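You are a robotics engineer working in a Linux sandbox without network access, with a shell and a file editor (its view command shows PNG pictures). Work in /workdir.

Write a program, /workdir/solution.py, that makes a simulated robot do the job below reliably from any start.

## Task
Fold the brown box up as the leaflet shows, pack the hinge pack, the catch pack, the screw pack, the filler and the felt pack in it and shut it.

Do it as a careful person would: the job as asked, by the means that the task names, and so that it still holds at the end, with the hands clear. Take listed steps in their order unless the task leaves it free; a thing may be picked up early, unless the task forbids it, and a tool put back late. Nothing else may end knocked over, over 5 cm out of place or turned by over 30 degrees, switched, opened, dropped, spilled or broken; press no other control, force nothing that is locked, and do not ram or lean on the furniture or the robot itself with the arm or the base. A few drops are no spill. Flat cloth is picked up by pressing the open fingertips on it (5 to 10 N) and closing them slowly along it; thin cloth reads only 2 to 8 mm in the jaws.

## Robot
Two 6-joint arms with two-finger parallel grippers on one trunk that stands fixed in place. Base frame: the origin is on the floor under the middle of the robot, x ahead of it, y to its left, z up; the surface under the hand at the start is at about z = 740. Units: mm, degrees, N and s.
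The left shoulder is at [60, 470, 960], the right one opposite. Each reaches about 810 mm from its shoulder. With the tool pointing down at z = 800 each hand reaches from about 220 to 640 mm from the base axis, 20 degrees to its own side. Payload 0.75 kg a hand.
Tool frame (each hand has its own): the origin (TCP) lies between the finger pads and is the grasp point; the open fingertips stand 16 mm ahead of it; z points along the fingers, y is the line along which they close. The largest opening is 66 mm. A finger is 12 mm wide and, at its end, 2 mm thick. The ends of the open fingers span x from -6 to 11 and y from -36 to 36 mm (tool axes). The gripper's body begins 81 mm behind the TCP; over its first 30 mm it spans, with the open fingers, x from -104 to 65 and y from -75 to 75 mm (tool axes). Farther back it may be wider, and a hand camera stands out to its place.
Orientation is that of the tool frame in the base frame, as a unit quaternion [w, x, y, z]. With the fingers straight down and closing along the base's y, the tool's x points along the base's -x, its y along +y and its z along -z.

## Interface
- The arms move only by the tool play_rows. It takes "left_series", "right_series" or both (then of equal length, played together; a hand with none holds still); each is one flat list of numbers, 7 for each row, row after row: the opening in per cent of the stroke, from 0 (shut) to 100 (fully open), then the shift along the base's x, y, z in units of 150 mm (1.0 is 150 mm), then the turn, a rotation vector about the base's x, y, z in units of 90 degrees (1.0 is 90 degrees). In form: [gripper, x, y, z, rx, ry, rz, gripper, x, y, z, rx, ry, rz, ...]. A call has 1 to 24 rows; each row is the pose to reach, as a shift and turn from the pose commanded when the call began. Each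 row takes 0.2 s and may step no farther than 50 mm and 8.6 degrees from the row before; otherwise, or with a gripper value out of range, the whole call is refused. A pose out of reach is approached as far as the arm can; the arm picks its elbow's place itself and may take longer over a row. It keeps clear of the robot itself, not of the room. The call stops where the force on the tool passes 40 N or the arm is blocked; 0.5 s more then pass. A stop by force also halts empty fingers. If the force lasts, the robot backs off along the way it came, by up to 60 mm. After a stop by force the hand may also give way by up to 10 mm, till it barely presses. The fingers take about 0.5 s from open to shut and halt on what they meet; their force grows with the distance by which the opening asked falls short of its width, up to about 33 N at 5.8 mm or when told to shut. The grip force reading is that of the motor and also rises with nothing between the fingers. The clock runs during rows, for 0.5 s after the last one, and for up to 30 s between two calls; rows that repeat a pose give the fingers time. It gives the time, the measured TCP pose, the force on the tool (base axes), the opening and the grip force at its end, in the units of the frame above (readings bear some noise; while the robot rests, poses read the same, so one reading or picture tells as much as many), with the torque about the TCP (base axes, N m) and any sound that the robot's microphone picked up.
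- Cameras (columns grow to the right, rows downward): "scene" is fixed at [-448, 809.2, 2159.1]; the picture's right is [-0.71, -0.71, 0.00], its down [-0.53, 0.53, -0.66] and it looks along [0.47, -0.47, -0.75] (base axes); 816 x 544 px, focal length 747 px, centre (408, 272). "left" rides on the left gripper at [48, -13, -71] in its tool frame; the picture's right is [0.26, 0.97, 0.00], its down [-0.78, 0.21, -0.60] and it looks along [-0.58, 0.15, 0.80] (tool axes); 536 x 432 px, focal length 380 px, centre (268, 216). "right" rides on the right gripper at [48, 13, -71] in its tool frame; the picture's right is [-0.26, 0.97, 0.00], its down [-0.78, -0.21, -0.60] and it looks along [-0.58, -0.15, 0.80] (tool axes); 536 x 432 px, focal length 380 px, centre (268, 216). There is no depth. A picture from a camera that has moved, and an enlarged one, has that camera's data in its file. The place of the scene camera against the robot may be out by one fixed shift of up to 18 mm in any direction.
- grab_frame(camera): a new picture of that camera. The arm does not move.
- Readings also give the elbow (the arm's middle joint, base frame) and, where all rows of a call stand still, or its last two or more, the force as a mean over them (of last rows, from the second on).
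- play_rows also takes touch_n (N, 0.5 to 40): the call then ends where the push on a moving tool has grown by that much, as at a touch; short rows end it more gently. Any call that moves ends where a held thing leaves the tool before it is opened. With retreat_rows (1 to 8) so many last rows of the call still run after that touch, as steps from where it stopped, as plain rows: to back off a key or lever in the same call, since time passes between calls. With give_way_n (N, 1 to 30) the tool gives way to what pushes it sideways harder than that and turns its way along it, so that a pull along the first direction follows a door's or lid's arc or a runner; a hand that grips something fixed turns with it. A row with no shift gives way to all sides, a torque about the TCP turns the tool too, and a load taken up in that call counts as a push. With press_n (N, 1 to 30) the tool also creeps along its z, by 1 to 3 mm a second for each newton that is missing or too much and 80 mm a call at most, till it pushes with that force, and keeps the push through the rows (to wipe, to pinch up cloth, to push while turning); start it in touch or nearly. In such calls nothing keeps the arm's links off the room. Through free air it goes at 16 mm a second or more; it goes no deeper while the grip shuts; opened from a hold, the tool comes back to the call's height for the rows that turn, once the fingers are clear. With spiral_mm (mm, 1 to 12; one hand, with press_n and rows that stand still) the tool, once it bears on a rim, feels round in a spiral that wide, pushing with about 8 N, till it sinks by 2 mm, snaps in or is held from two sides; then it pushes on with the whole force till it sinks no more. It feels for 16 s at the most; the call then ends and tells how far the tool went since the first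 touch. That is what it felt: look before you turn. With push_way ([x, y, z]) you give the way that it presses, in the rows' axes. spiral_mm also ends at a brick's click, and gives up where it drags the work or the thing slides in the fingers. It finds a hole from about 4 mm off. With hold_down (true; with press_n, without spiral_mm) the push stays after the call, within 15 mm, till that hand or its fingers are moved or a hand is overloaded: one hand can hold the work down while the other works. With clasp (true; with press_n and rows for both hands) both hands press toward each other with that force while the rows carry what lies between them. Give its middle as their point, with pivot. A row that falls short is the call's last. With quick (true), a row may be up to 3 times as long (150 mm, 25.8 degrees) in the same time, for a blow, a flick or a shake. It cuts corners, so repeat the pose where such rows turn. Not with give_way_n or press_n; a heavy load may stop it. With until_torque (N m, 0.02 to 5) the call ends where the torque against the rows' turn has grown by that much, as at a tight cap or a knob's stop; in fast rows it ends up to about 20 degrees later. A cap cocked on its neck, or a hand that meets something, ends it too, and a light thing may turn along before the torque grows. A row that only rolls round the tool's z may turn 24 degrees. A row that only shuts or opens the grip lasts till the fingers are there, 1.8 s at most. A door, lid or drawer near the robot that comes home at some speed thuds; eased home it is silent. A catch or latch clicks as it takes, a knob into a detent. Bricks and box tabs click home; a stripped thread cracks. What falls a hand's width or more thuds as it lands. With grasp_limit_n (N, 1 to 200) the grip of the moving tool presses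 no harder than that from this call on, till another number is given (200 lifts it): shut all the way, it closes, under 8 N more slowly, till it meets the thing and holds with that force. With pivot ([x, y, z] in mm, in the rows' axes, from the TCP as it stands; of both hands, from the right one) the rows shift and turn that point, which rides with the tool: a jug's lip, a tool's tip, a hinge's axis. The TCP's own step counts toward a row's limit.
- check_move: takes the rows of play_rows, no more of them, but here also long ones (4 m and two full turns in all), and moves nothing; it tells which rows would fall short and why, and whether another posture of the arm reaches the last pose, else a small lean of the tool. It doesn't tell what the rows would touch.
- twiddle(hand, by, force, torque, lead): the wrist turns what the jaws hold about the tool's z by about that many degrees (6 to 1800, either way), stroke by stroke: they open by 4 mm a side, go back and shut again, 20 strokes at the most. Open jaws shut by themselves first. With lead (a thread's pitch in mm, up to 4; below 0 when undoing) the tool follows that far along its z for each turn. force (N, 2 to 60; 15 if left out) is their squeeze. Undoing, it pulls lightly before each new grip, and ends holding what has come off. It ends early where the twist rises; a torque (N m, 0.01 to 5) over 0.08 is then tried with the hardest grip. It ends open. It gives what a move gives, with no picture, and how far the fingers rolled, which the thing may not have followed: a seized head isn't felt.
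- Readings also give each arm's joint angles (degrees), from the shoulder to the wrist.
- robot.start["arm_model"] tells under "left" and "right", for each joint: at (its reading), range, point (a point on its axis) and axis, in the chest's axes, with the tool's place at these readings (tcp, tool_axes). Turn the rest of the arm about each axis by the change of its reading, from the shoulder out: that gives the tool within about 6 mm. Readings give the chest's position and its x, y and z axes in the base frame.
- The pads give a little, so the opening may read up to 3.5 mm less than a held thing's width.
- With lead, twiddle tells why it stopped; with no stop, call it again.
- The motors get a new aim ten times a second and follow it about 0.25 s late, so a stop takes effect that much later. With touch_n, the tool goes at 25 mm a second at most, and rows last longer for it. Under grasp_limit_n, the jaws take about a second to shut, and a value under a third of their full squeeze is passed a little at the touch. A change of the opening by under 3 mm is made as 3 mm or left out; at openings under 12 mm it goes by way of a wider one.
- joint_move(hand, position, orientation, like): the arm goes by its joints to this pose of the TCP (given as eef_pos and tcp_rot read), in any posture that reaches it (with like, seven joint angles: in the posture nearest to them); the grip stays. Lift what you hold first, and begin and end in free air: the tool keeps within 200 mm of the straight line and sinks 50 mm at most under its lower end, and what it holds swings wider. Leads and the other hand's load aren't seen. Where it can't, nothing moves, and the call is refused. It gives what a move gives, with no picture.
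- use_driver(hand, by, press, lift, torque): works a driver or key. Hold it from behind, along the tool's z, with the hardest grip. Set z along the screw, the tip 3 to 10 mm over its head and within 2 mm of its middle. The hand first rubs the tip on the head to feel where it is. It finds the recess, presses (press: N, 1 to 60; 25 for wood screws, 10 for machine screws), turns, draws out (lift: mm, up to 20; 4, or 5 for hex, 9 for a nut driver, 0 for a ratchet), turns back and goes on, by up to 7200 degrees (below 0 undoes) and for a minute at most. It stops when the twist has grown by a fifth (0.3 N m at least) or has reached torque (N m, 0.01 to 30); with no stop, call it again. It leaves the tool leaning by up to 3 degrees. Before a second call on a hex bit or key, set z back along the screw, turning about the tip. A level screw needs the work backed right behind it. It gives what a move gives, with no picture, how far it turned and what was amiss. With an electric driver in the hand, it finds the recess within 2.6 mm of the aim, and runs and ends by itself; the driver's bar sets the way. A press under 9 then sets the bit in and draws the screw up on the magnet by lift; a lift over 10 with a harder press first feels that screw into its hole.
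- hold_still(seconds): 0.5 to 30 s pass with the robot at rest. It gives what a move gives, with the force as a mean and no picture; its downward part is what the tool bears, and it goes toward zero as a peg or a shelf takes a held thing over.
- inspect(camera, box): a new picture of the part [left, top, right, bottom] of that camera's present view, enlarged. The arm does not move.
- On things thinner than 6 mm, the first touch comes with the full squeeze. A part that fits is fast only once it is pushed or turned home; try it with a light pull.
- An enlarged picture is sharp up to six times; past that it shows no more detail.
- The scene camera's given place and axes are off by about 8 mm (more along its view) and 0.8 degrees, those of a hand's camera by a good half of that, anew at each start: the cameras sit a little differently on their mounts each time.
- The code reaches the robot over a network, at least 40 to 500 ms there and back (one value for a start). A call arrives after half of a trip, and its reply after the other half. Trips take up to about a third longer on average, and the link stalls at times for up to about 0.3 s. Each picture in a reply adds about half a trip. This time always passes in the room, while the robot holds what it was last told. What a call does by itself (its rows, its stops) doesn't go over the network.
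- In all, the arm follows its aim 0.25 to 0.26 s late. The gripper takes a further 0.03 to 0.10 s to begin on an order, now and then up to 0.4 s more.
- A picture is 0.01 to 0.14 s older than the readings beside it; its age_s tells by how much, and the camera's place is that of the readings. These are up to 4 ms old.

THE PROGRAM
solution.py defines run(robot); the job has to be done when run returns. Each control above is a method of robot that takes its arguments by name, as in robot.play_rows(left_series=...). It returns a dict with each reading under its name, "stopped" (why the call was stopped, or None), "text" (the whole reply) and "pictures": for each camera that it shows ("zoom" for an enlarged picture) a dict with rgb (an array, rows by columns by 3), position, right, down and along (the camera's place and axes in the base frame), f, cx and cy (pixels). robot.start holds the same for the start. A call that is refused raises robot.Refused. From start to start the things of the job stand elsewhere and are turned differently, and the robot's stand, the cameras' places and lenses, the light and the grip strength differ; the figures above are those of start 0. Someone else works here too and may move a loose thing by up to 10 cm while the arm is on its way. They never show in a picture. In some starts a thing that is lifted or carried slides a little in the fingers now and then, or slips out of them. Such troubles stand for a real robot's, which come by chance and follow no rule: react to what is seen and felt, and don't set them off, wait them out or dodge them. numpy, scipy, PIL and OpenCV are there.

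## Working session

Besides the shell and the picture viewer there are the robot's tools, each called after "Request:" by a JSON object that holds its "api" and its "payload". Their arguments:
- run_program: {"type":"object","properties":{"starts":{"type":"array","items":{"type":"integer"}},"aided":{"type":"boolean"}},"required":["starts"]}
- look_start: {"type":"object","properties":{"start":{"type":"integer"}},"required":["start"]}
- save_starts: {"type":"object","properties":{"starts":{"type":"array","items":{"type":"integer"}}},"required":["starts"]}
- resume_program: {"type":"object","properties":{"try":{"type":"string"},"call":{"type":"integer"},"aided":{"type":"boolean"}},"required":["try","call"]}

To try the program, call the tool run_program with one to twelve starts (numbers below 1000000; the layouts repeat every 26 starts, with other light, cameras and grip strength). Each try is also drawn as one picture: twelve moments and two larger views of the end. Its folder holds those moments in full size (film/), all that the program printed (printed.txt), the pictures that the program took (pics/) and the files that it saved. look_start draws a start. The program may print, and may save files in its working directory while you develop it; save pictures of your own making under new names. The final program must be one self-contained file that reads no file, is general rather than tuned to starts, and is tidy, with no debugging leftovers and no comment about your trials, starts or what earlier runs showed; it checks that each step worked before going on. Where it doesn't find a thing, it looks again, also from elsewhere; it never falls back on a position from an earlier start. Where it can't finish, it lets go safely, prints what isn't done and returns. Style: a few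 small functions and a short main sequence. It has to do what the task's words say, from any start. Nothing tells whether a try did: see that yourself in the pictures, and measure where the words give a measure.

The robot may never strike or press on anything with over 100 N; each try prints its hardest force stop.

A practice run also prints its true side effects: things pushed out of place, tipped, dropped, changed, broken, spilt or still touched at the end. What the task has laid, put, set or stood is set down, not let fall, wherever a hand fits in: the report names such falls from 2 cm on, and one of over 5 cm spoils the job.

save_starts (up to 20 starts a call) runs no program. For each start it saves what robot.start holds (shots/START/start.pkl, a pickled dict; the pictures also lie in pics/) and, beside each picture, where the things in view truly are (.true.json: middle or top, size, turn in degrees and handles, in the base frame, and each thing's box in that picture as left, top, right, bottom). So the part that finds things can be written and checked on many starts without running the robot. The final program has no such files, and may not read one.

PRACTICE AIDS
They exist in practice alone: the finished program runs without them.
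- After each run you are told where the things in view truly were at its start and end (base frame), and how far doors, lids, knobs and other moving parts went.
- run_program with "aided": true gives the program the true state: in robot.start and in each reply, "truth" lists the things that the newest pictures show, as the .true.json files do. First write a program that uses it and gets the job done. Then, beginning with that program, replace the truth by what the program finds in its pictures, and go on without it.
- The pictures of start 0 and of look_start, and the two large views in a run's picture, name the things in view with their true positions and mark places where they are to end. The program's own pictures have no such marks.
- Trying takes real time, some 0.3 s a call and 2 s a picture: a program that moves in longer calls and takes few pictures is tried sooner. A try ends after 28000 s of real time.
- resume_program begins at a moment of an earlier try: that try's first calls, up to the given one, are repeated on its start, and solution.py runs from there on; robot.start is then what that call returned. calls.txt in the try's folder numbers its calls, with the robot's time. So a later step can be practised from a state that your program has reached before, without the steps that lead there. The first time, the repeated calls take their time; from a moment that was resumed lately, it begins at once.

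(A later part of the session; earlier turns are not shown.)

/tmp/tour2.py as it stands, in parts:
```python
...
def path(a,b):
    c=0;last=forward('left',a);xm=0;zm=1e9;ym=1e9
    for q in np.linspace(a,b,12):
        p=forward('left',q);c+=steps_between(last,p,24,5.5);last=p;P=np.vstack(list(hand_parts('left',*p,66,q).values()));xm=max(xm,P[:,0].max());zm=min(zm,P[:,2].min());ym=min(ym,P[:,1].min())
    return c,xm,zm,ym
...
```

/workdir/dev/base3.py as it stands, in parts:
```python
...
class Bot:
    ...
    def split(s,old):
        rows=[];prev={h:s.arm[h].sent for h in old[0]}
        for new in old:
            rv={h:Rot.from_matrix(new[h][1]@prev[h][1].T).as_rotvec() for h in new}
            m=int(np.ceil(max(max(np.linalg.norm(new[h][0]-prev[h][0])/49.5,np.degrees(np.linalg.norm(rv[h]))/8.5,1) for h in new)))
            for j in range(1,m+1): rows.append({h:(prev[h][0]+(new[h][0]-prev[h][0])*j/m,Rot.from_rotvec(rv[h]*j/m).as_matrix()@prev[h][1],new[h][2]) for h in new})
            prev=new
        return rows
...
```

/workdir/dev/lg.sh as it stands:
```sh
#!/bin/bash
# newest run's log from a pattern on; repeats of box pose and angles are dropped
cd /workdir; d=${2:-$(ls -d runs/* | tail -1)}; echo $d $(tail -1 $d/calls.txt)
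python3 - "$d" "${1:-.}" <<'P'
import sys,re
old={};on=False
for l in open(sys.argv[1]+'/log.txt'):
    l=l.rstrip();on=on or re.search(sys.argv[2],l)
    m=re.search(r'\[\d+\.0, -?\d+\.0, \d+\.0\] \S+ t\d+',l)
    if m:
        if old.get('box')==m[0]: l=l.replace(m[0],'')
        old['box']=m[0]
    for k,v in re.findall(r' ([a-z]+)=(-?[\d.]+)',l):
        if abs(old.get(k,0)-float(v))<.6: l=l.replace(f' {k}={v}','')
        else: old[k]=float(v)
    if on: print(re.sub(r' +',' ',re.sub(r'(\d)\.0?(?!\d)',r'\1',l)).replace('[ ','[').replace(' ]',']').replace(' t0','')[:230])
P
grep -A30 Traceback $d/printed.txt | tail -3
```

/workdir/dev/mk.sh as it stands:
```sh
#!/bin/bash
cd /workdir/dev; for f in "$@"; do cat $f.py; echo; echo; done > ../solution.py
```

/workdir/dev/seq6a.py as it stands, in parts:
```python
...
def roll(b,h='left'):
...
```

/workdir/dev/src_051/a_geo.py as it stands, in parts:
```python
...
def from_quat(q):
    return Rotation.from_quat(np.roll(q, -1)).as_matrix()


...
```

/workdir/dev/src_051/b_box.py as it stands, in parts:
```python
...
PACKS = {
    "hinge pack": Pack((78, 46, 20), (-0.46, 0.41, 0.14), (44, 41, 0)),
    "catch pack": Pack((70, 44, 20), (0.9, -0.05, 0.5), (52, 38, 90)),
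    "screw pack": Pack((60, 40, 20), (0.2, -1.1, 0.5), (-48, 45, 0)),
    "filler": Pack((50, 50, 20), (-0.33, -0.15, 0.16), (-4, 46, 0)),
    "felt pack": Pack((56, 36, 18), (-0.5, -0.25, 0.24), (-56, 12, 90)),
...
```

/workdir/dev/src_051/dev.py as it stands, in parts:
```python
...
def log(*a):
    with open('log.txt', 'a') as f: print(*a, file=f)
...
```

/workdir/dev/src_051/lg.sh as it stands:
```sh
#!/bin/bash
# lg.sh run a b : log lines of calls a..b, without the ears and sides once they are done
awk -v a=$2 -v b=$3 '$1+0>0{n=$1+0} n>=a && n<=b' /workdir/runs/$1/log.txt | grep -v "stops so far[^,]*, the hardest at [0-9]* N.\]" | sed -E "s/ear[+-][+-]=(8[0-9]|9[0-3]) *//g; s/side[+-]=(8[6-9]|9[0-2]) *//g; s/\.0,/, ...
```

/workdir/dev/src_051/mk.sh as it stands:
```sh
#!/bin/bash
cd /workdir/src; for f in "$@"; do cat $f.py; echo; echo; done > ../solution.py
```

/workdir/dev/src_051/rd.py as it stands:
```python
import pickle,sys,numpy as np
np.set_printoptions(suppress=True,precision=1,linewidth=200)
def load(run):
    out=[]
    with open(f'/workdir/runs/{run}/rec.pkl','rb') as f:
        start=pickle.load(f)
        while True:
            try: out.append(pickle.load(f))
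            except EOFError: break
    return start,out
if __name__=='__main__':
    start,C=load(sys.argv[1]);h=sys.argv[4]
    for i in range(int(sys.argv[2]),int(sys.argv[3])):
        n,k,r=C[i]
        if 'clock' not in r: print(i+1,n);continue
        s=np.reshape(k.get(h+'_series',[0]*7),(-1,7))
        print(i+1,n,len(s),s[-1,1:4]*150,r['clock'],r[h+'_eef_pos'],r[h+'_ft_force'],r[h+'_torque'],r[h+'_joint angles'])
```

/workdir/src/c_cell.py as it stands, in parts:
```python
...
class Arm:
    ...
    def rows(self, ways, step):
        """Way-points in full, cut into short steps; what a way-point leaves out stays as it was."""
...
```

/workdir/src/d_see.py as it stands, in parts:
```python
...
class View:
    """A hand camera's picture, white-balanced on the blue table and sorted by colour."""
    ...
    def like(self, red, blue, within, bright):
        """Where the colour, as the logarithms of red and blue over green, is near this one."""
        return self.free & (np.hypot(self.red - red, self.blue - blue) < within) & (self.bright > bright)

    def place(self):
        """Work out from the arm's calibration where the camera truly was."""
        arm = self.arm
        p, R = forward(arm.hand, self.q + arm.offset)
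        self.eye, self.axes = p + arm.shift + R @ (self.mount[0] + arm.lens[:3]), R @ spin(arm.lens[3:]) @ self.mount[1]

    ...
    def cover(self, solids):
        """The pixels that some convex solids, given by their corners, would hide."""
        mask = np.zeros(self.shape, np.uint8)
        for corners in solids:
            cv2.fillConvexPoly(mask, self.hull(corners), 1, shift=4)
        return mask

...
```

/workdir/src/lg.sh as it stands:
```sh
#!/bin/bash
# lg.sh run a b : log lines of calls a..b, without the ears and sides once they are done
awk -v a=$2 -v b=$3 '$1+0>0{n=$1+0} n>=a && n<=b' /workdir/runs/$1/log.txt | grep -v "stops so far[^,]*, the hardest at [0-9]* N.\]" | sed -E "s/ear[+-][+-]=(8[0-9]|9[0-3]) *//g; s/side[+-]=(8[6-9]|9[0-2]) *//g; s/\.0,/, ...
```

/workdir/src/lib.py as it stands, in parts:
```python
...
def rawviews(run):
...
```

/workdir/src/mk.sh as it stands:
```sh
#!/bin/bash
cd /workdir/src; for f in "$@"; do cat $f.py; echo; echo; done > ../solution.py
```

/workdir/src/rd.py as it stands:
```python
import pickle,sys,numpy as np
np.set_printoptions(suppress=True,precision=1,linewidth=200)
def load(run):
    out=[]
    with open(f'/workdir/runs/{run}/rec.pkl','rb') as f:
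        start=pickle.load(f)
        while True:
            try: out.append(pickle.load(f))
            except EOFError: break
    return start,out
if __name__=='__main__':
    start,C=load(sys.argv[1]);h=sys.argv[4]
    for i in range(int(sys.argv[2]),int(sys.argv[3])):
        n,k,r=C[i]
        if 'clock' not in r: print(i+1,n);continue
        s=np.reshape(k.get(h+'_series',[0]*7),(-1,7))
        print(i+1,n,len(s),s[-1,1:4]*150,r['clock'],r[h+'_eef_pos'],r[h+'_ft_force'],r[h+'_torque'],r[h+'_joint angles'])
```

View /tmp/a.png

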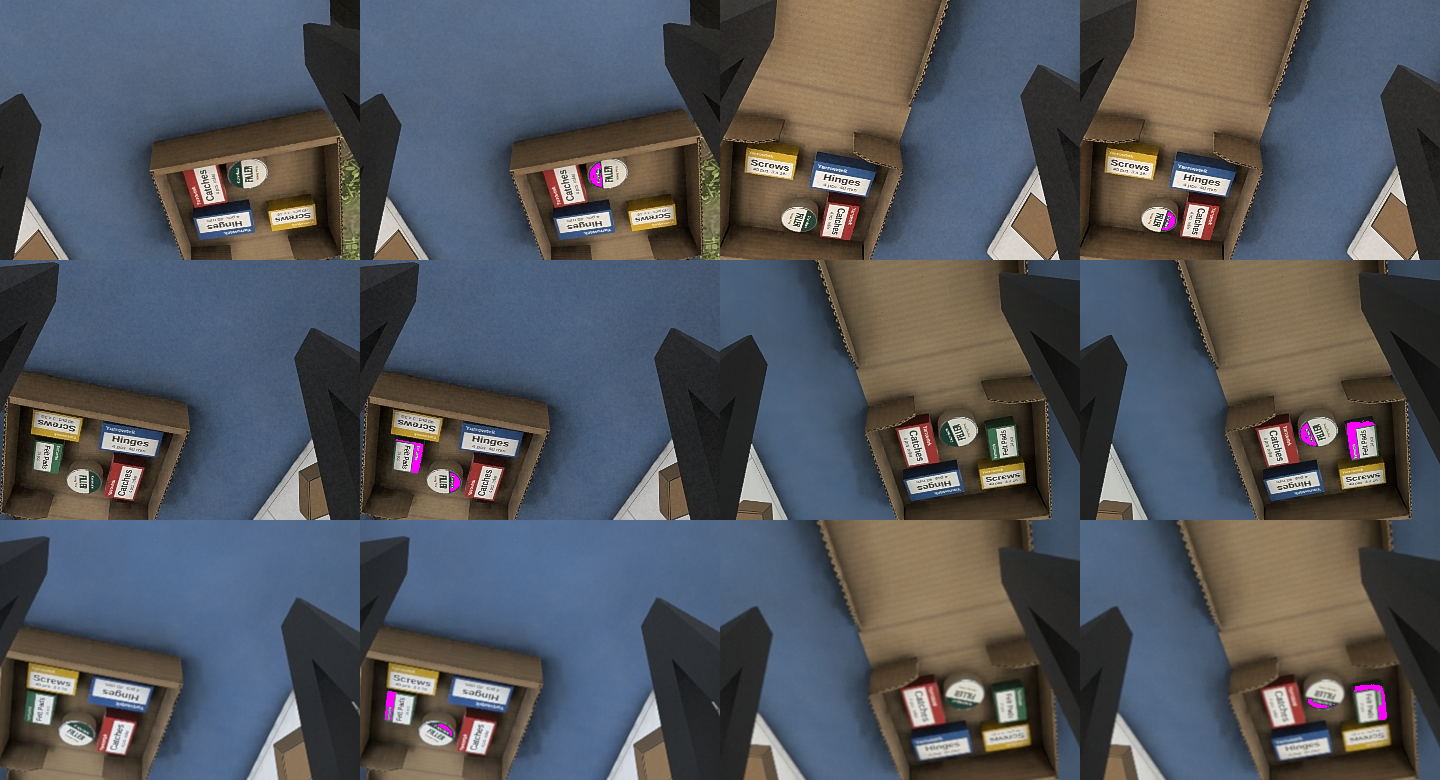

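```bash
cd /workdir/src && cat > /tmp/w5.py <<'E'
import sys,re;sys.path.insert(0,'/workdir/src')
exec(open('/workdir/src/lib.py').read())
for run in sys.argv[1:]:
    cell,P=rawviews(run);lines=open(f'/workdir/runs/{run}/log.txt').read().split('\n')
    first=int([l for l in lines if 'STEP pack' in l][0].split()[0]);rows=[]
    for l in [l for l in lines if ' LOOK ' in l and int(l.split()[0])>=first][:7]:
        call=int(l.split()[0]);x,y,yaw=map(float,re.findall(r'-?\d+\.?\d*',l)[3:6]);cell.centre,cell.yaw=np.array([x,y,740]),yaw
        V=[View(cell.arms[h],r,p) for i,h,r,p,T in P if call-4<i<=call]
        tray=np.array([cell.place(p) for p in product((-90,90),(-90,90),(3,23))])
        rows.append([int(sum((v.like(*PACKS[n].colour,35)&(v.cover([tray])>0)).sum() for v in V)) for n in PACKS])
    print(run[4:],' | '.join(' '.join(map(str,c)) for c in np.transpose(rows)))
E
(python3 /tmp/w5.py 051_start{1,4,7,12} 053_start0 053_start2 > /tmp/o1 &  python3 /tmp/w5.py 053_start{3,6,10,13,14} > /tmp/o2; wait); cat /tmp/o1 /tmp/o2; n=$(grep "TROUBLE roll" ../runs/053_start5/log.txt | head -1 | cut -d' ' -f1); ./lg.sh 053_start5 $((n-10)) $((n+12)) 330;  n=$(grep "TROUBLE roll" ../runs/053_start10/log.txt | head -1 | cut -d' ' -f1); ./lg.sh 053_start10 $((n-4)) $((n+12)) 330
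```

```text
start1 0 418 403 402 397 398 0 | 0 0 1640 1635 1655 1656 0 | 0 0 0 1243 1326 1285 0 | 0 0 0 0 220 645 0 | 0 0 0 0 173 779 0
start4 0 416 378 381 382 379 388 | 0 0 1709 1752 1731 1794 1803 | 0 0 0 1455 1447 1407 1385 | 0 0 0 0 0 209 583 | 0 0 0 0 0 227 832
start7 0 457 415 427 428 440 0 | 0 0 1715 1710 1752 1730 0 | 0 0 0 1501 1507 1421 0 | 0 0 0 0 221 566 0 | 0 0 0 0 185 766 0
start12 0 437 420 443 421 437 0 | 0 0 1662 1657 1651 1648 0 | 0 0 0 1303 1338 1162 0 | 0 0 0 0 194 602 0 | 0 0 0 0 192 755 0
start0 0 0 654 606 610 592 0 | 0 0 0 1492 1492 1499 0 | 0 0 0 0 1775 1786 0 | 0 0 0 0 0 254 0 | 0 0 0 0 0 257 0
start2 0 454 421 423 419 409 424 | 0 0 1762 1747 1798 1798 1809 | 0 1 0 1426 1425 1310 1321 | 0 0 0 0 234 543 550 | 0 0 0 0 252 850 854
start3 0 341 329 340 351 359 359 | 0 0 1559 1561 1619 1594 1626 | 0 0 0 1352 1350 1210 1241 | 0 0 0 0 192 562 569 | 0 0 0 0 159 611 648
start6 0 425 421 422 415 410 0 | 0 0 1643 1670 1698 1686 0 | 0 0 0 1431 1451 1300 0 | 0 0 0 0 222 564 0 | 0 0 0 0 175 723 0
start10 0 396 387 386 381 404 404 | 0 0 1635 1646 1718 1728 1735 | 0 0 0 1322 1316 1232 1182 | 0 0 0 0 202 566 568 | 0 0 0 0 130 609 625
start13 0 294 241 242 247 255 0 | 0 0 1591 1567 1611 1595 0 | 0 0 0 1222 1208 1101 0 | 0 0 0 0 202 547 0 | 0 0 0 0 119 583 0
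start14 0 587 558 560 555 541 0 | 0 0 1646 1655 1679 1681 0 | 0 0 0 1400 1406 1344 0 | 0 0 0 0 221 582 0 | 0 0 0 0 238 889 0
387 pressed 24 r tip [-75.7 99.9 59.5] err [-1.7 2.9 1.5] F [-1. -2. 20.] op 0.0 17.7 [421, -8] 180.0 t3 front=90 inner=100 top=80 
388 pressed 28 r tip [-75.8 99.8 59.5] err [-1.8 2.8 1.5] F [-0. 0. 23.] op 0.0 17.8 [421, -8] 180.0 t3 front=90 inner=100 top=80 
ODD 771.1 ["right hand out of reach, approached as far as the arm can: row 1 (row 1: the arm would meet the robot's body; short by 3.0 mm and 0.0 degrees)"]
389 TROUBLE roll the front wall a hand could not get where it was sent
ODD 779.5 ['heard: thud']
398 LOOK 784 0.71 [451.2 -346.2] -31.6 front=40 top=82 inner=32 | true [442, -363] 150.0 t18 inner=61 top=56 front=51 back=2 
405 pressed 24 r tip [-74.7 99.2 59.1] err [-0.7 2.2 1.1] F [-1. -2. 18.] op 0.0 23.2 [411, -2] -179.0 t1 front=90 inner=106 top=74 
406 pressed 28 r tip [-74.7 98.8 58.4] err [-0.7 1.8 0.4] F [-0. -4. 21.] op 0.0 22.5 [411, -2] -179.0 t1 front=90 inner=101 top=79 
ODD 746.5 ['heard: click, click']
407 pressed 32 r tip [-74.6 98.8 58.4] err [-0.6 1.8 0.4] F [-2. -3. 23.] op 0.0 22.8 [411, -2] -179.0 t1 front=90 inner=100 top=80 
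ODD 747.4 ["right hand out of reach, approached as far as the arm can: row 1 (row 1: the arm would meet the robot's body; short by 7.0 mm and 1.0 degrees)"]
408 TROUBLE roll the front wall a hand could not get where it was sent
417 LOOK 759 0.01 [398.2 -12.2] 1.9 front=94 top=52 inner=32 | true [398, -8] -177.0 top=91 front=90
417 STEP roll the front wall
```

```bash
cd /workdir/src && ./lg.sh 053_start5 366 388 150; python3 - <<'E'
from rd import *
start,C=load('053_start5')
from scipy.spatial.transform import Rotation as Ro
np.set_printoptions(suppress=True,precision=0)
for i in range(378,395):
    n,k,r=C[i];T={t['name']:t for t in r.get('truth') or []};b=T.get('brown box',{})
    print(i+1,n[:5],*[f"{h[0]} {r[h+'_eef_pos']+Ro.from_quat(np.roll(r[h+'_tcp_rot'],-1)).as_matrix()@[4,0,16]-[0,0,740]} {np.array(r[h+'_ft_force'])} {r[h+'_opening']}" for h in('left','right')] if 'clock' in r else '',b.get('centre'),b.get('yaw'),b.get('tilt'))
E
for s in 0 2 3 6 13 14; do echo "== $s"; grep "pressed\|twist\|closed\|upright\|heard" ../runs/053_start$s/log.txt | sed -E "s/ear[+-][+-]=[0-9]+ *//g; s/side[+-]=[0-9]+ *//g; s/ +/ /g; s/tip.*err/err/; s/\.0,/,/g; s/\.0\]/]/g" | cut -c1-130; done
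```

```text
366 front l tip [1. 105.4 88.5] err [1. 1.4 0.5] F [-3. 4. 2.] op 0.0 17.6 [417, -6] 180.0 inner=3 top=4 front=88 
367 roll 25 l tip [0.1 93.4 84.3] err [0.1 -3.3 4.3] F [-2. 6. 5.] op 16.8 0.3 [417, -6] 180.0 inner=12 top=18 front=90 
368 roll 50 l tip [0. 92.3 72.5] err [0. -3.7 3.7] F [-1. 4. 6.] op 44.2 1.1 [417, -6] 180.0 inner=13 top=39 front=90 
369 roll 75 l tip [-0.4 87.2 60.1] err [-0.4 -2.8 1. ] F [-2. 3. 5.] op 50.8 0.6 [417, -6] 180.0 top=63 inner=12 front=90 
370 roll 100 l tip [-0.4 84.4 45.4] err [-0.4 1.3 -2.1] F [-3. 3. 4.] op 44.9 0.7 [417, -6] 180.0 top=91 inner=12 front=90 
371 roll 125 l tip [-0.2 85.7 33.9] err [-0.2 1.4 1.7] F [-1. 1. 6.] op 44.9 0.8 [417, -6] 180.0 inner=25 top=98 front=90 
372 roll 150 l tip [-0.9 90.3 17.6] err [-0.9 -4. 2.7] F [4. -5. 3.] op 45.2 1.1 [417, -6] 180.0 inner=45 front=90 top=98 
374 low l tip [-1.6 95.2 12.8] err [-1.6 -2.2 3. ] F [-3. 2. 4.] op 45.2 0.2 [417, -6] 180.0 front=90 inner=54 top=98 
375 low l tip [-3.6 96.1 6.9] err [-3.6 -1.4 -2.9] F [-3. 2. 1.] op 45.5 1.1 [417, -6] 180.0 front=90 inner=56 top=98 
377 closed l tip [-0.3 100.1 7.8] err [-0.3 2.6 -2. ] F [-3. 4. 5.] op 8.6 22.9 [419, -6] 179.0 front=90 inner=110 top=70 
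378 upright l tip [-0.3 100. 7.9] err [-0.3 2. -2.1] F [3. -2. -4.] op 8.2 22.8 [419, -6] 179.0 front=90 inner=110 top=70 
ODD 768.9 ['heard: click, click']
387 pressed 24 r tip [-75.7 99.9 59.5] err [-1.7 2.9 1.5] F [-1. -2. 20.] op 0.0 17.7 [421, -8] 180.0 t3 front=90 inner=100 top=80 
388 pressed 28 r tip [-75.8 99.8 59.5] err [-1.8 2.8 1.5] F [-0. 0. 23.] op 0.0 17.8 [421, -8] 180.0 t3 front=90 inner=100 top=80 
ODD 771.1 ["right hand out of reach, approached as far as the arm can: row 1 (row 1: the arm would meet the robot's body; short by 3.0 mm and 0.0 degr
379 play_ l [413.  89.   7.] [ 2. -2. -9.] 8.6 r [414. -46.   4.] [-2. -2. 25.] 0.0 [419.0, -6.0, 741.0] 179.0 0
380 play_ l [414.  87.  11.] [ 3. -3. -3.] 8.6 r [413. -47. 113.] [-0. -0. -2.] 0.0 [420.0, -8.0, 744.0] 180.0 0
381 play_ l [414.  87.  11.] [ 3. -4. -2.] 8.6 r [326. -16. 122.] [0. 1. 2.] 0.0 [420.0, -8.0, 744.0] 180.0 0
382 play_ l [414.  87.  11.] [ 1. -3. -2.] 8.6 r [335.  97.  70.] [-2. -5.  1.] 0.0 [420.0, -8.0, 745.0] 180.0 1
383 play_ l [414.  87.  12.] [ 2. -3. -3.] 8.6 r [335.  98.  71.] [ 0. -2. -0.] 0.0 [420.0, -8.0, 745.0] 180.0 1
384 play_ l [414.  87.  12.] [ 3. -3. -2.] 8.6 r [335.  99.  72.] [-0. -2. -1.] 0.0 [420.0, -8.0, 745.0] 180.0 1
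385 play_ l [414.  87.  12.] [ 3. -2. -3.] 8.6 r [334.  99.  72.] [-0.  1. -2.] 0.0 [420.0, -8.0, 745.0] 180.0 1
386 play_ l [414.  87.  13.] [ 2. -1. -6.] 8.6 r [331. 102.  62.] [-1. -1. 17.] 0.0 [421.0, -8.0, 747.0] 180.0 3
387 play_ l [414.  87.  13.] [ 2. -1. -6.] 8.6 r [331. 102.  62.] [-1. -2. 20.] 0.0 [421.0, -8.0, 747.0] 180.0 3
388 play_ l [414.  87.  13.] [ 2. -2. -8.] 8.6 r [331. 102.  62.] [-0.  0. 23.] 0.0 [421.0, -8.0, 747.0] 180.0 3
389 play_ l [414.  87.  13.] [ 1. -1. -6.] 8.6 r [331. 102.  62.] [-1. -3. 25.] 0.0 [421.0, -8.0, 747.0] 180.0 3
390 play_ l [420.  80.  38.] [ 0. -1. -2.] 22.4 r [330. 100.  64.] [4. 7. 9.] 11.9 [418.0, -9.0, 741.0] 180.0 0
391 play_ l [428.  71. 158.] [ 0.  1. -2.] 36.6 r [326.  96. 153.] [ 1.  0. -4.] 26.1 [387.0, -11.0, 797.0] 179.0 15
392 joint l [402. 329. 295.] [ 4. -2.  1.] 36.6 r [325.  97. 155.] [-0.  2. -2.] 26.1 [387.0, -10.0, 799.0] 179.0 15
393 joint l [402. 330. 295.] [ 3. -2.  1.] 36.6 r [ 408. -338.  299.] [3. 2. 1.] 26.1 [441.0, -363.0, 775.0] 150.0 18
394 play_ l [401. 331. 295.] [ 4. -1.  1.] 65.7 r [ 407. -338.  298.] [ 3.  2. -0.] 66.0 [442.0, -363.0, 776.0] 150.0 18
395 hold_ l [401. 331. 295.] [ 3. -1.  1.] 65.7 r [ 407. -339.  298.] [3. 1. 0.] 66.0 [442.0, -363.0, 776.0] 150.0 18
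== 0
532 closed l err [-1.4 2.3 1.5] F [-3. 6. 12.] op 8.4 33.1 [406, 2] -1.0 t0 front=90 inner=110 top=70 
533 upright l err [-1.6 1.6 1.3] F [ 3. -3. -0.] op 8.2 33.5 [406, 2] -1.0 t0 front=90 inner=111 top=69 
540 pressed 24 r err [-0.1 0.3 0.4] F [ 2. -1. 19.] op 0.0 25.7 [407, 2] 0.0 t1 front=90 inner=102 top=78 
ODD 1070.7 ['heard: click, click']
541 pressed 28 r err [-0.1 0.1 0.2] F [-0. -2. 22.] op 0.0 25.9 [407, 2] 0.0 t1 front=90 inner=100 top=80 
542 pressed 32 r err [-0.1 0.3 0.3] F [ 0. 1. 25.] op 0.0 25.7 [407, 2] -1.0 t1 front=90 inner=100 top=80 
== 2
423 closed l err [-1. 3.4 -1.5] F [-2. 5. 2.] op 8.5 33.6 [408, 4] 179.0 t0 front=90 inner=110 top=71 
424 upright l err [-1.1 2.4 -1.8] F [ 1. -2. -2.] op 8.1 32.8 [408, 4] 179.0 t0 front=90 inner=110 top=70 
433 pressed 24 r err [-0.7 1.5 1.2] F [-2. -2. 20.] op 0.0 25.0 [411, 4] 178.0 t3 front=90 inner=105 top=75 
434 pressed 28 r err [-1. 1.2 0.9] F [-2. -4. 21.] op 0.0 25.3 [411, 4] 178.0 t3 front=90 inner=102 top=78 
ODD 821.6 ['heard: click, click']
435 pressed 32 r err [-1. 0.9 0.6] F [-1. -2. 25.] op 0.0 25.9 [411, 4] 178.0 t3 front=90 inner=100 top=80 
== 3
530 closed l err [-2. 3. -2.] F [-5. 7. 5.] op 8.5 22.0 [410, -6] 178.0 t0 front=90 inner=110 top=70 
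531 upright l err [-1.9 2.6 -2.4] F [ 3. -4. -8.] op 8.1 22.0 [410, -6] 178.0 t0 front=90 inner=110 top=70 
ODD 947.8 ['heard: click, click']
540 pressed 24 r err [-1.5 -2.2 -1.5] F [-0. 1. 22.] op 0.0 15.0 [411, -6] 178.0 t1 front=90 inner=100 top=80 
541 pressed 28 r err [-1.5 -2.3 -1.5] F [-0. 2. 22.] op 0.0 15.2 [411, -6] 178.0 t1 front=90 inner=100 top=81 
542 pressed 32 r err [-1.5 -2.3 -1.6] F [ 0. 1. 26.] op 0.0 15.2 [411, -6] 178.0 t1 front=90 inner=99 top=81 
== 6
406 closed l err [-3.9 -2.6 -1.9] F [-5. 6. 6.] op 19.8 17.9 [412, -4] 180.0 t0 inner=89 front=89 top=79 
407 twist 2 l err [-2.7 1.2 -2. ] F [ 0. 1. -2.] op 8.4 20.9 [412, -4] 179.0 t0 front=90 inner=109 top=71 
408 upright l err [-2.3 1.7 -2. ] F [-7. 10. 4.] op 8.4 21.0 [413, -4] 179.0 t0 front=90 inner=108 top=72 
ODD 712.3 ['heard: click, click']
417 pressed 24 r err [ 0.5 -0.7 -1.4] F [-0. 1. 24.] op 0.0 18.8 [413, -9] 179.0 t0 front=90 inner=100 top=80 
418 pressed 28 r err [ 0.5 -0.7 -1.4] F [-0. 0. 24.] op 0.0 18.4 [413, -9] 179.0 t0 front=90 inner=100 top=81 
== 13
402 closed l err [-1.2 1. 2. ] F [-6. 8. 11.] op 8.6 29.1 [406, -1] 179.0 t0 front=90 inner=110 top=70 
403 upright l err [-1.2 0.4 1.7] F [ 3. -3. -0.] op 8.2 29.0 [406, -1] 179.0 t0 front=90 inner=111 top=70 
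ODD 831.5 ['heard: click, click']
412 pressed 24 r err [-1.9 -1. -0.6] F [ 0. 0. 19.] op 0.0 22.3 [408, -1] 179.0 t1 front=90 inner=100 top=80 
413 pressed 28 r err [-1.9 -1. -0.7] F [-2. -2. 21.] op 0.0 22.1 [408, 0] 179.0 t1 front=90 inner=100 top=80 
414 pressed 32 r err [-1.8 -0.7 -1. ] F [-0. 2. 26.] op 0.0 22.3 [408, 0] 179.0 t1 front=90 inner=100 top=81 
== 14
417 closed l err [2. 1.2 2.5] F [-4. 6. 10.] op 8.3 31.5 [413, -5] 178.0 t0 front=90 inner=111 top=70 
418 upright l err [1.9 0.7 2.3] F [ 4. -3. -2.] op 8.3 32.1 [413, -5] 178.0 t0 front=90 inner=111 top=69 
ODD 835.3 ['heard: click, click']
426 pressed 24 r err [-0.2 -0.3 0.4] F [-2. -3. 24.] op 0.0 23.2 [414, -6] 178.0 t2 front=90 inner=100 top=80 
427 pressed 28 r err [-0.2 -0.3 0.3] F [-2. 1. 24.] op 0.0 22.9 [414, -5] 178.0 t2 front=90 inner=100 top=80 
```

```bash
cd /workdir; ls; ls src; wc -l src/*.py; cat src/all.sh
```

```text
dev
pics
runs
shots
solution.py
src
start0
a_geo.py
all.sh
b_box.py
c_cell.py
d_see.py
dev.py
e_moves.py
f_tray.py
fake.py
fk.sh
g_lid.py
h_packs.py
i_main.py
lg.sh
lib.py
mk.sh
rd.py
rp.py
t1.py
t2.py
t3.py
t4.py
t5.py
t6.py
t7.py
tr.py
  142 src/a_geo.py
   79 src/b_box.py
  194 src/c_cell.py
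  235 src/d_see.py
   49 src/dev.py
  135 src/e_moves.py
  176 src/f_tray.py
   63 src/fake.py
  125 src/g_lid.py
  116 src/h_packs.py
  107 src/i_main.py
   92 src/lib.py
   17 src/rd.py
   26 src/rp.py
   23 src/t1.py
   10 src/t2.py
   19 src/t3.py
   13 src/t4.py
   17 src/t5.py
   28 src/t6.py
    8 src/t7.py
    9 src/tr.py
 1683 total
#!/bin/bash
cd /workdir/src; ./mk.sh a_geo b_box dev c_cell d_see e_moves f_tray g_lid h_packs i_main "$@"
```

```bash
cd /workdir/src; cat a_geo.py b_box.py dev.py
```

```text
"""Fold the brown box as its leaflet shows, pack five things in it and shut it.

Lengths are in mm, angles in degrees, forces in N. The box's frame has its origin on the table under the
middle of the base, y toward the front wall and z up. The work is done with the lid to the robot's right;
where it lies to the left, the whole robot is driven through a mirror.
"""
from collections import namedtuple
from contextlib import suppress
from itertools import product

import cv2
import numpy as np
from scipy.ndimage import map_coordinates
from scipy.optimize import least_squares
from scipy.spatial.transform import Rotation

TABLE = 740.0
UP = np.array([0.0, 0.0, 1.0])
SIDE = {"left": -1, "right": 1}
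OTHER = {"left": "right", "right": "left"}


class Trouble(Exception):
    """A step could not be done."""


# ---------------------------------------------------------------- geometry

def unit(v):
    return np.asarray(v, float) / np.linalg.norm(v)


def cos_sin(angle):
    return np.cos(np.radians(angle)), np.sin(np.radians(angle))


def wrap(angle, period=360):
    return (angle + period / 2) % period - period / 2


def spin(rotvec):
    return Rotation.from_rotvec(rotvec, degrees=True).as_matrix()


def rotvec(R):
    return Rotation.from_matrix(R).as_rotvec(degrees=True)


def from_quat(q):
    return Rotation.from_quat(np.roll(q, -1)).as_matrix()


def ry(angle):
    c, s = cos_sin(angle)
    return np.array([[c, 0, s], [0, 1, 0], [-s, 0, c]])


def rz(angle):
    c, s = cos_sin(angle)
    return np.array([[c, -s, 0], [s, c, 0], [0, 0, 1]])


def tool(heading, lean, roll=0):
    """Fingers that lean from straight down toward a heading; at roll 0 the camera is underneath."""
    return rz(heading) @ ry(180 - lean) @ rz(roll)


def between(a, b, share):
    """The pose that lies this share of the way from pose a to pose b."""
    return a[0] + (b[0] - a[0]) * share, spin(rotvec(b[1] @ a[1].T) * share) @ a[1]


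def steps_between(a, b, length, angle):
    return max(np.linalg.norm(b[0] - a[0]) / length, np.linalg.norm(rotvec(b[1] @ a[1].T)) / angle, 1)


# ---------------------------------------------------------------- the arm's model

LIMITS = np.array([[-175, 175], [-104, 70], [25, 178], [-175, 175], [-105, 126], [-175, 175]], float)
STIFFNESS = np.array([300, 320, 420, 120, 120, 40.0])


def shoulder(hand):
    return np.array([60.0, -470.0 * SIDE[hand], 960.0])


def links(hand, q):
    """Orientation of the upper arm, the forearm, the wrist and the tool."""
    s = SIDE[hand]
    upper = rz(s * q[0]) @ ry(q[1])
    fore = upper @ ry(q[2])
    wrist = fore @ rz(s * q[3]) @ ry(q[4])
    return upper, fore, wrist, wrist @ rz(s * q[5])


def forward(hand, q):
    upper, fore, _, R = links(hand, q)
    return shoulder(hand) + upper @ [60, 0, 300] + 300 * fore[:, 2] + 200 * R[:, 2], R


def inverse(hand, p, R, like):
    """Joint angles for a pose, in the wrist posture nearest to like; None where it is out of reach."""
    s, w = SIDE[hand], p - 200 * R[:, 2] - shoulder(hand)
    d, upper = np.linalg.norm(w), np.hypot(60, 300)
    if d > upper + 299:
        return None
    heading = np.degrees(np.arctan2(w[1], w[0]))
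    lean = np.degrees(np.arccos(w[2] / d) - np.arccos((upper ** 2 + d ** 2 - 9e4) / (2 * upper * d)))
    bend = 180 - np.degrees(np.arccos((upper ** 2 + 9e4 - d ** 2) / (600 * upper)))
    M, options = (rz(heading) @ ry(lean + bend)).T @ R, []
    for k in (1, -1):
        wrist = np.degrees([s * np.arctan2(k * M[1, 2], k * M[0, 2]), k * np.arccos(np.clip(M[2, 2], -1, 1)),
                            s * np.arctan2(k * M[2, 1], -k * M[2, 0])])
        q = np.r_[s * heading, lean - 11.31, bend + 11.31, wrist]
        if (q >= LIMITS[:, 0]).all() and (q <= LIMITS[:, 1]).all():
            options.append(q)
    return min(options, key=lambda q: np.abs(q - like).sum(), default=None)


def joint_axes(hand, q):
    """Each joint's axis, and a point on it as seen from the shoulder."""
    s, (upper, fore, wrist, _) = SIDE[hand], links(hand, q)
    elbow = upper @ [60, 0, 300]
    axes = np.array([s * UP, upper[:, 1], upper[:, 1], s * fore[:, 2], wrist[:, 1], s * wrist[:, 2]])
    return axes, np.array([0 * elbow, 0 * elbow, elbow] + 3 * [elbow + 300 * fore[:, 2]])


def torques(hand, q, point, force):
    """Joint torques (N m) from a force at a point that is given from the shoulder."""
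    axes, origins = joint_axes(hand, q)
    return (np.cross(point - origins, force) * axes).sum(1) / 1000


def sag_and_play(hand, q):
    """How far each joint sinks under the arm's weight, and how far its friction holds it back."""
    origins = joint_axes(hand, q)[1]
    elbow, wrist = origins[2], origins[3]
    load = (torques(hand, q, 0.6 * elbow, -7.85 * UP) * [0, 1, 0, 0, 0, 0]
            + torques(hand, q, 0.4 * elbow + 0.6 * wrist, -8.83 * UP) * [0, 1, 1, 0, 0, 0]
            + torques(hand, q, wrist + links(hand, q)[3] @ [-8, 0, 75], -9.32 * UP))
    return (load * [0, 0.1875, 0.137, 0.48, 0.48, 0] - [0, 0.2, 0.1, 0, 0, 0],
            np.abs(load) * [0, 0.0725, 0.055, 0, 0, 0] + [0.2, 0.6, 0.3, 0.3, 0.28, 0.25])
# ---------------------------------------------------------------- the box's model

Panel = namedtuple("Panel", "parent crease outward outline")


def both_halves(half):
    return half + [(-x, y) for x, y in half[::-1]]


def make_panels():
    """The blank's panels, each with a point of its crease and its flat outline, counter-clockwise."""
    panels = {
        "base": Panel(None, None, None, both_halves([(101.5, -101.5), (101.5, 101.5)])),
        "front": Panel("base", (0, 101.5), (0, 1), both_halves([(103, 101.5), (103, 154.7)])),
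        "top": Panel("front", (0, 154.7), (0, 1), both_halves([(99.5, 154.7), (99.5, 161.2)])),
        "inner": Panel("top", (0, 161.2), (0, 1), both_halves([(99.5, 161.2), (96.5, 212.5)])),
        "back": Panel("base", (0, -101.5), (0, -1), both_halves([(101.5, -154.6), (101.5, -101.5)])),
        "lid": Panel("back", (0, -154.6), (0, -1), both_halves([(97.5, -347.8), (97.5, -154.6)])),
        "flap": Panel("lid", (0, -347.8), (0, -1), both_halves([(80, -393), (92, -347.8)])),
    }
    side = [(101.5, -100), (155, -100), (155, 100), (101.5, 100)]
    ear = [(104.5, 98.2), (153.3, 98.2), (153.3, 139), (143.5, 158.5), (104.5, 158.5)]
    wing = [(97, -342), (142, -324.5), (142, -211), (134, -194), (125, -180), (115, -169), (105, -163.5), (97, -162)]
    for s in (1, -1):
        flip = lambda outline, t=1: [(s * x, t * y) for x, y in outline][::s * t]
        panels["side", s] = Panel("base", (101.5 * s, 0), (s, 0), flip(side))
        panels["wing", s] = Panel("lid", (97 * s, -267), (s, 0), flip(wing))
        for t in (1, -1):
            panels["ear", s, t] = Panel(("side", s), (129 * s, 98.2 * t), (0, t), flip(ear, t))
    return panels


PANELS = make_panels()


def limb(name):
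    """The wall by which a panel hangs on the base."""
    return name if PANELS[name].parent in ("base", None) else limb(PANELS[name].parent)


def panel_frame(name, angles):
    """The turn and shift that take a panel from the flat blank's mid-plane to its place in the box's frame."""
    parent, crease, outward, _ = PANELS[name]
    if parent is None:
        return np.eye(3), 1.5 * UP
    R, shift = panel_frame(parent, angles)
    fold, point = spin(angles.get(name, 0) * np.cross([*outward, 0], UP)), np.array([*crease, 0])
    return R @ fold, shift + R @ (point - fold @ point)


def outside(name, x, y, angles, clear=0.0):
    """A point on a panel's outer face, or clear of it, and the direction that pushes that face in."""
    R, shift = panel_frame(name, angles)
    return R @ [x, y, -1.5 - clear] + shift, R[:, 2]


def box_solids(angles):
    """The corners of every panel."""
    for name, panel in PANELS.items():
        R, shift = panel_frame(name, angles)
        yield np.array([(x, y, z) for x, y in panel.outline for z in (-1.5, 1.5)]) @ R.T + shift


Pack = namedtuple("Pack", "size colour spot")
PACKS = {
    "hinge pack": Pack((78, 46, 20), (-0.46, 0.41, 0.14), (44, 41, 0)),
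    "catch pack": Pack((70, 44, 20), (0.9, -0.05, 0.5), (52, 38, 90)),
    "screw pack": Pack((60, 40, 20), (0.2, -1.1, 0.5), (-48, 45, 0)),
    "filler": Pack((50, 50, 20), (-0.33, -0.15, 0.16), (-4, 46, 0)),
    "felt pack": Pack((56, 36, 18), (-0.5, -0.25, 0.24), (-56, 12, 90)),
}


def pack_solid(name, x, y, yaw):
    """The corners of a pack on the table. Of the round filler, whose side mirrors the table, only the top counts."""
    corners = np.array(list(product((-0.5, 0.5), (-0.5, 0.5), (0, 1))))
    if name == "filler":
        corners = np.c_[np.transpose(cos_sin(np.arange(0, 360, 18))) / 2, np.ones(20)]
    return corners * PACKS[name].size @ rz(yaw).T + (x, y, TABLE)
import pickle  #dev
np.set_printoptions(suppress=True, precision=1, linewidth=200)  #dev
FAKE = None; RESUME = (); FITS = []  #dev
NAMES = {'front wall': 'front', 'wall top': 'top', 'inner wall': 'inner', 'back wall': 'back', 'lid': 'lid', 'lid flap': 'flap', **{f'{w} side': ('side', s) for w, s in (('left', 1), ('right', -1))}, **{f'{w} lid wing': ('wing', s) for w, s in (('left', 1), ('right', -1))}, **{f'{w} {e} ear': ('ear', s, t) for w, s in (('left', 1), ('right', -1)) for e, t in (('front', 1), ('back', -1))}}  #dev
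def log(*a):
    with open('log.txt', 'a') as f: print(*a, file=f)
def odd(r):
    o = [l for l in r['text'].split('\n') if not l.startswith(('stops so', 'clock', 'left_', 'right_', 'chest', 'left joints', 'right joints'))]
    if o or r['stopped']: log('ODD', r['clock'], o)
REC = None
def things(cell): return {t['name']: t for t in REC and REC.truth or []}
def short(k): return k if isinstance(k, str) else k[0] + ''.join('+-'[v < 0] for v in k[1:])
def state(cell):
    T = things(cell); b = T.get('brown box', {})
    return f"{b.get('centre', [0, 0])[:2]} {b.get('yaw')} t{b.get('tilt')} " + ' '.join(f"{short(NAMES[n[10:]])}={t['now']:.0f}" for n, t in T.items() if abs(t.get('now', 0)) > .5)
def say(cell, hand, tag='', tip=(4, 0, 16), truth=True):
    A = cell.arms[hand]; p, R = A.pose(cell.reading); B = rz(cell.yaw)
    log(REC.i, tag, hand[0], 'tip', cell.where(hand, tip), 'err', (p + R @ tip - A.aim.p - A.aim.R @ tip) @ B, 'F', (np.array(cell.reading[hand + '_ft_force']) @ B).round(), 'op', cell.reading[hand + '_opening'], cell.reading[hand + '_finger_force'], state(cell) if truth else '')
def seen(cell, u):
    log(REC.i, 'LOOK', round(cell.reading['clock']), round(u, 2), cell.centre[:2], round(cell.yaw, 1), ' '.join(f'{short(k)}={a:.0f}' for k, a in cell.angles.items() if abs(a) > 4), '| true', state(cell))
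def seen_pack(cell, name):
    t = things(cell).get(name, {}); log(REC.i, 'pack', name, cell.packs[name], t.get('centre'), t.get('yaw'), t.get('tilt'))
def zoom(cell, p, size=150):
    if FAKE or isinstance(cell.robot, Mirror): return
    c = cell.robot.grab_frame(camera='scene')['pictures']['scene'] if not hasattr(cell, 'sc') else cell.sc
    cell.sc = c; d = cell.place(p) - c['position']; z = d @ c['along']; x = c['cx'] + c['f'] * (d @ c['right']) / z; y = c['cy'] + c['f'] * (d @ c['down']) / z; w = size * c['f'] / z
    cell.robot.inspect(camera='scene', box=[int(v) for v in (max(0, x - 1.5 * w), max(0, y - w), min(816, x + 1.5 * w), min(544, y + w))])
class Rec:
    """Records every call; answers the first n calls from an earlier record when resuming."""
    def __init__(s, robot, old=None, n=0):
        global REC; REC = s
        s.robot = robot; s.Refused = robot.Refused; s.start = robot.start; s.old = []; s.i = 0; s.out = open('rec.pkl', 'wb')
        if old and not FAKE:
            with open(f'/workdir/runs/{old}/rec.pkl', 'rb') as f: s.start = pickle.load(f); s.old = [pickle.load(f) for _ in range(n)]
        s.truth = s.start.get('truth'); pickle.dump(s.start, s.out)
    def __getattr__(s, name):
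        def call(**kw):
            if s.i < len(s.old):
                n, k, r = s.old[s.i]
                if n != name or repr(k)[:2000] != repr(kw)[:2000]: log('REPLAY DIFFERS', s.i + 1, n, name)
                if s.i == len(s.old) - 1: log('RESUMED')
            else:
                try: r = getattr(s.robot, name)(**kw)
                except s.Refused as e: r = str(e)
            s.i += 1; pickle.dump((name, kw, r), s.out); s.out.flush()
            if isinstance(r, str): raise s.Refused(r)
            s.truth = r.get('truth') or s.truth
            return r
        return call
```

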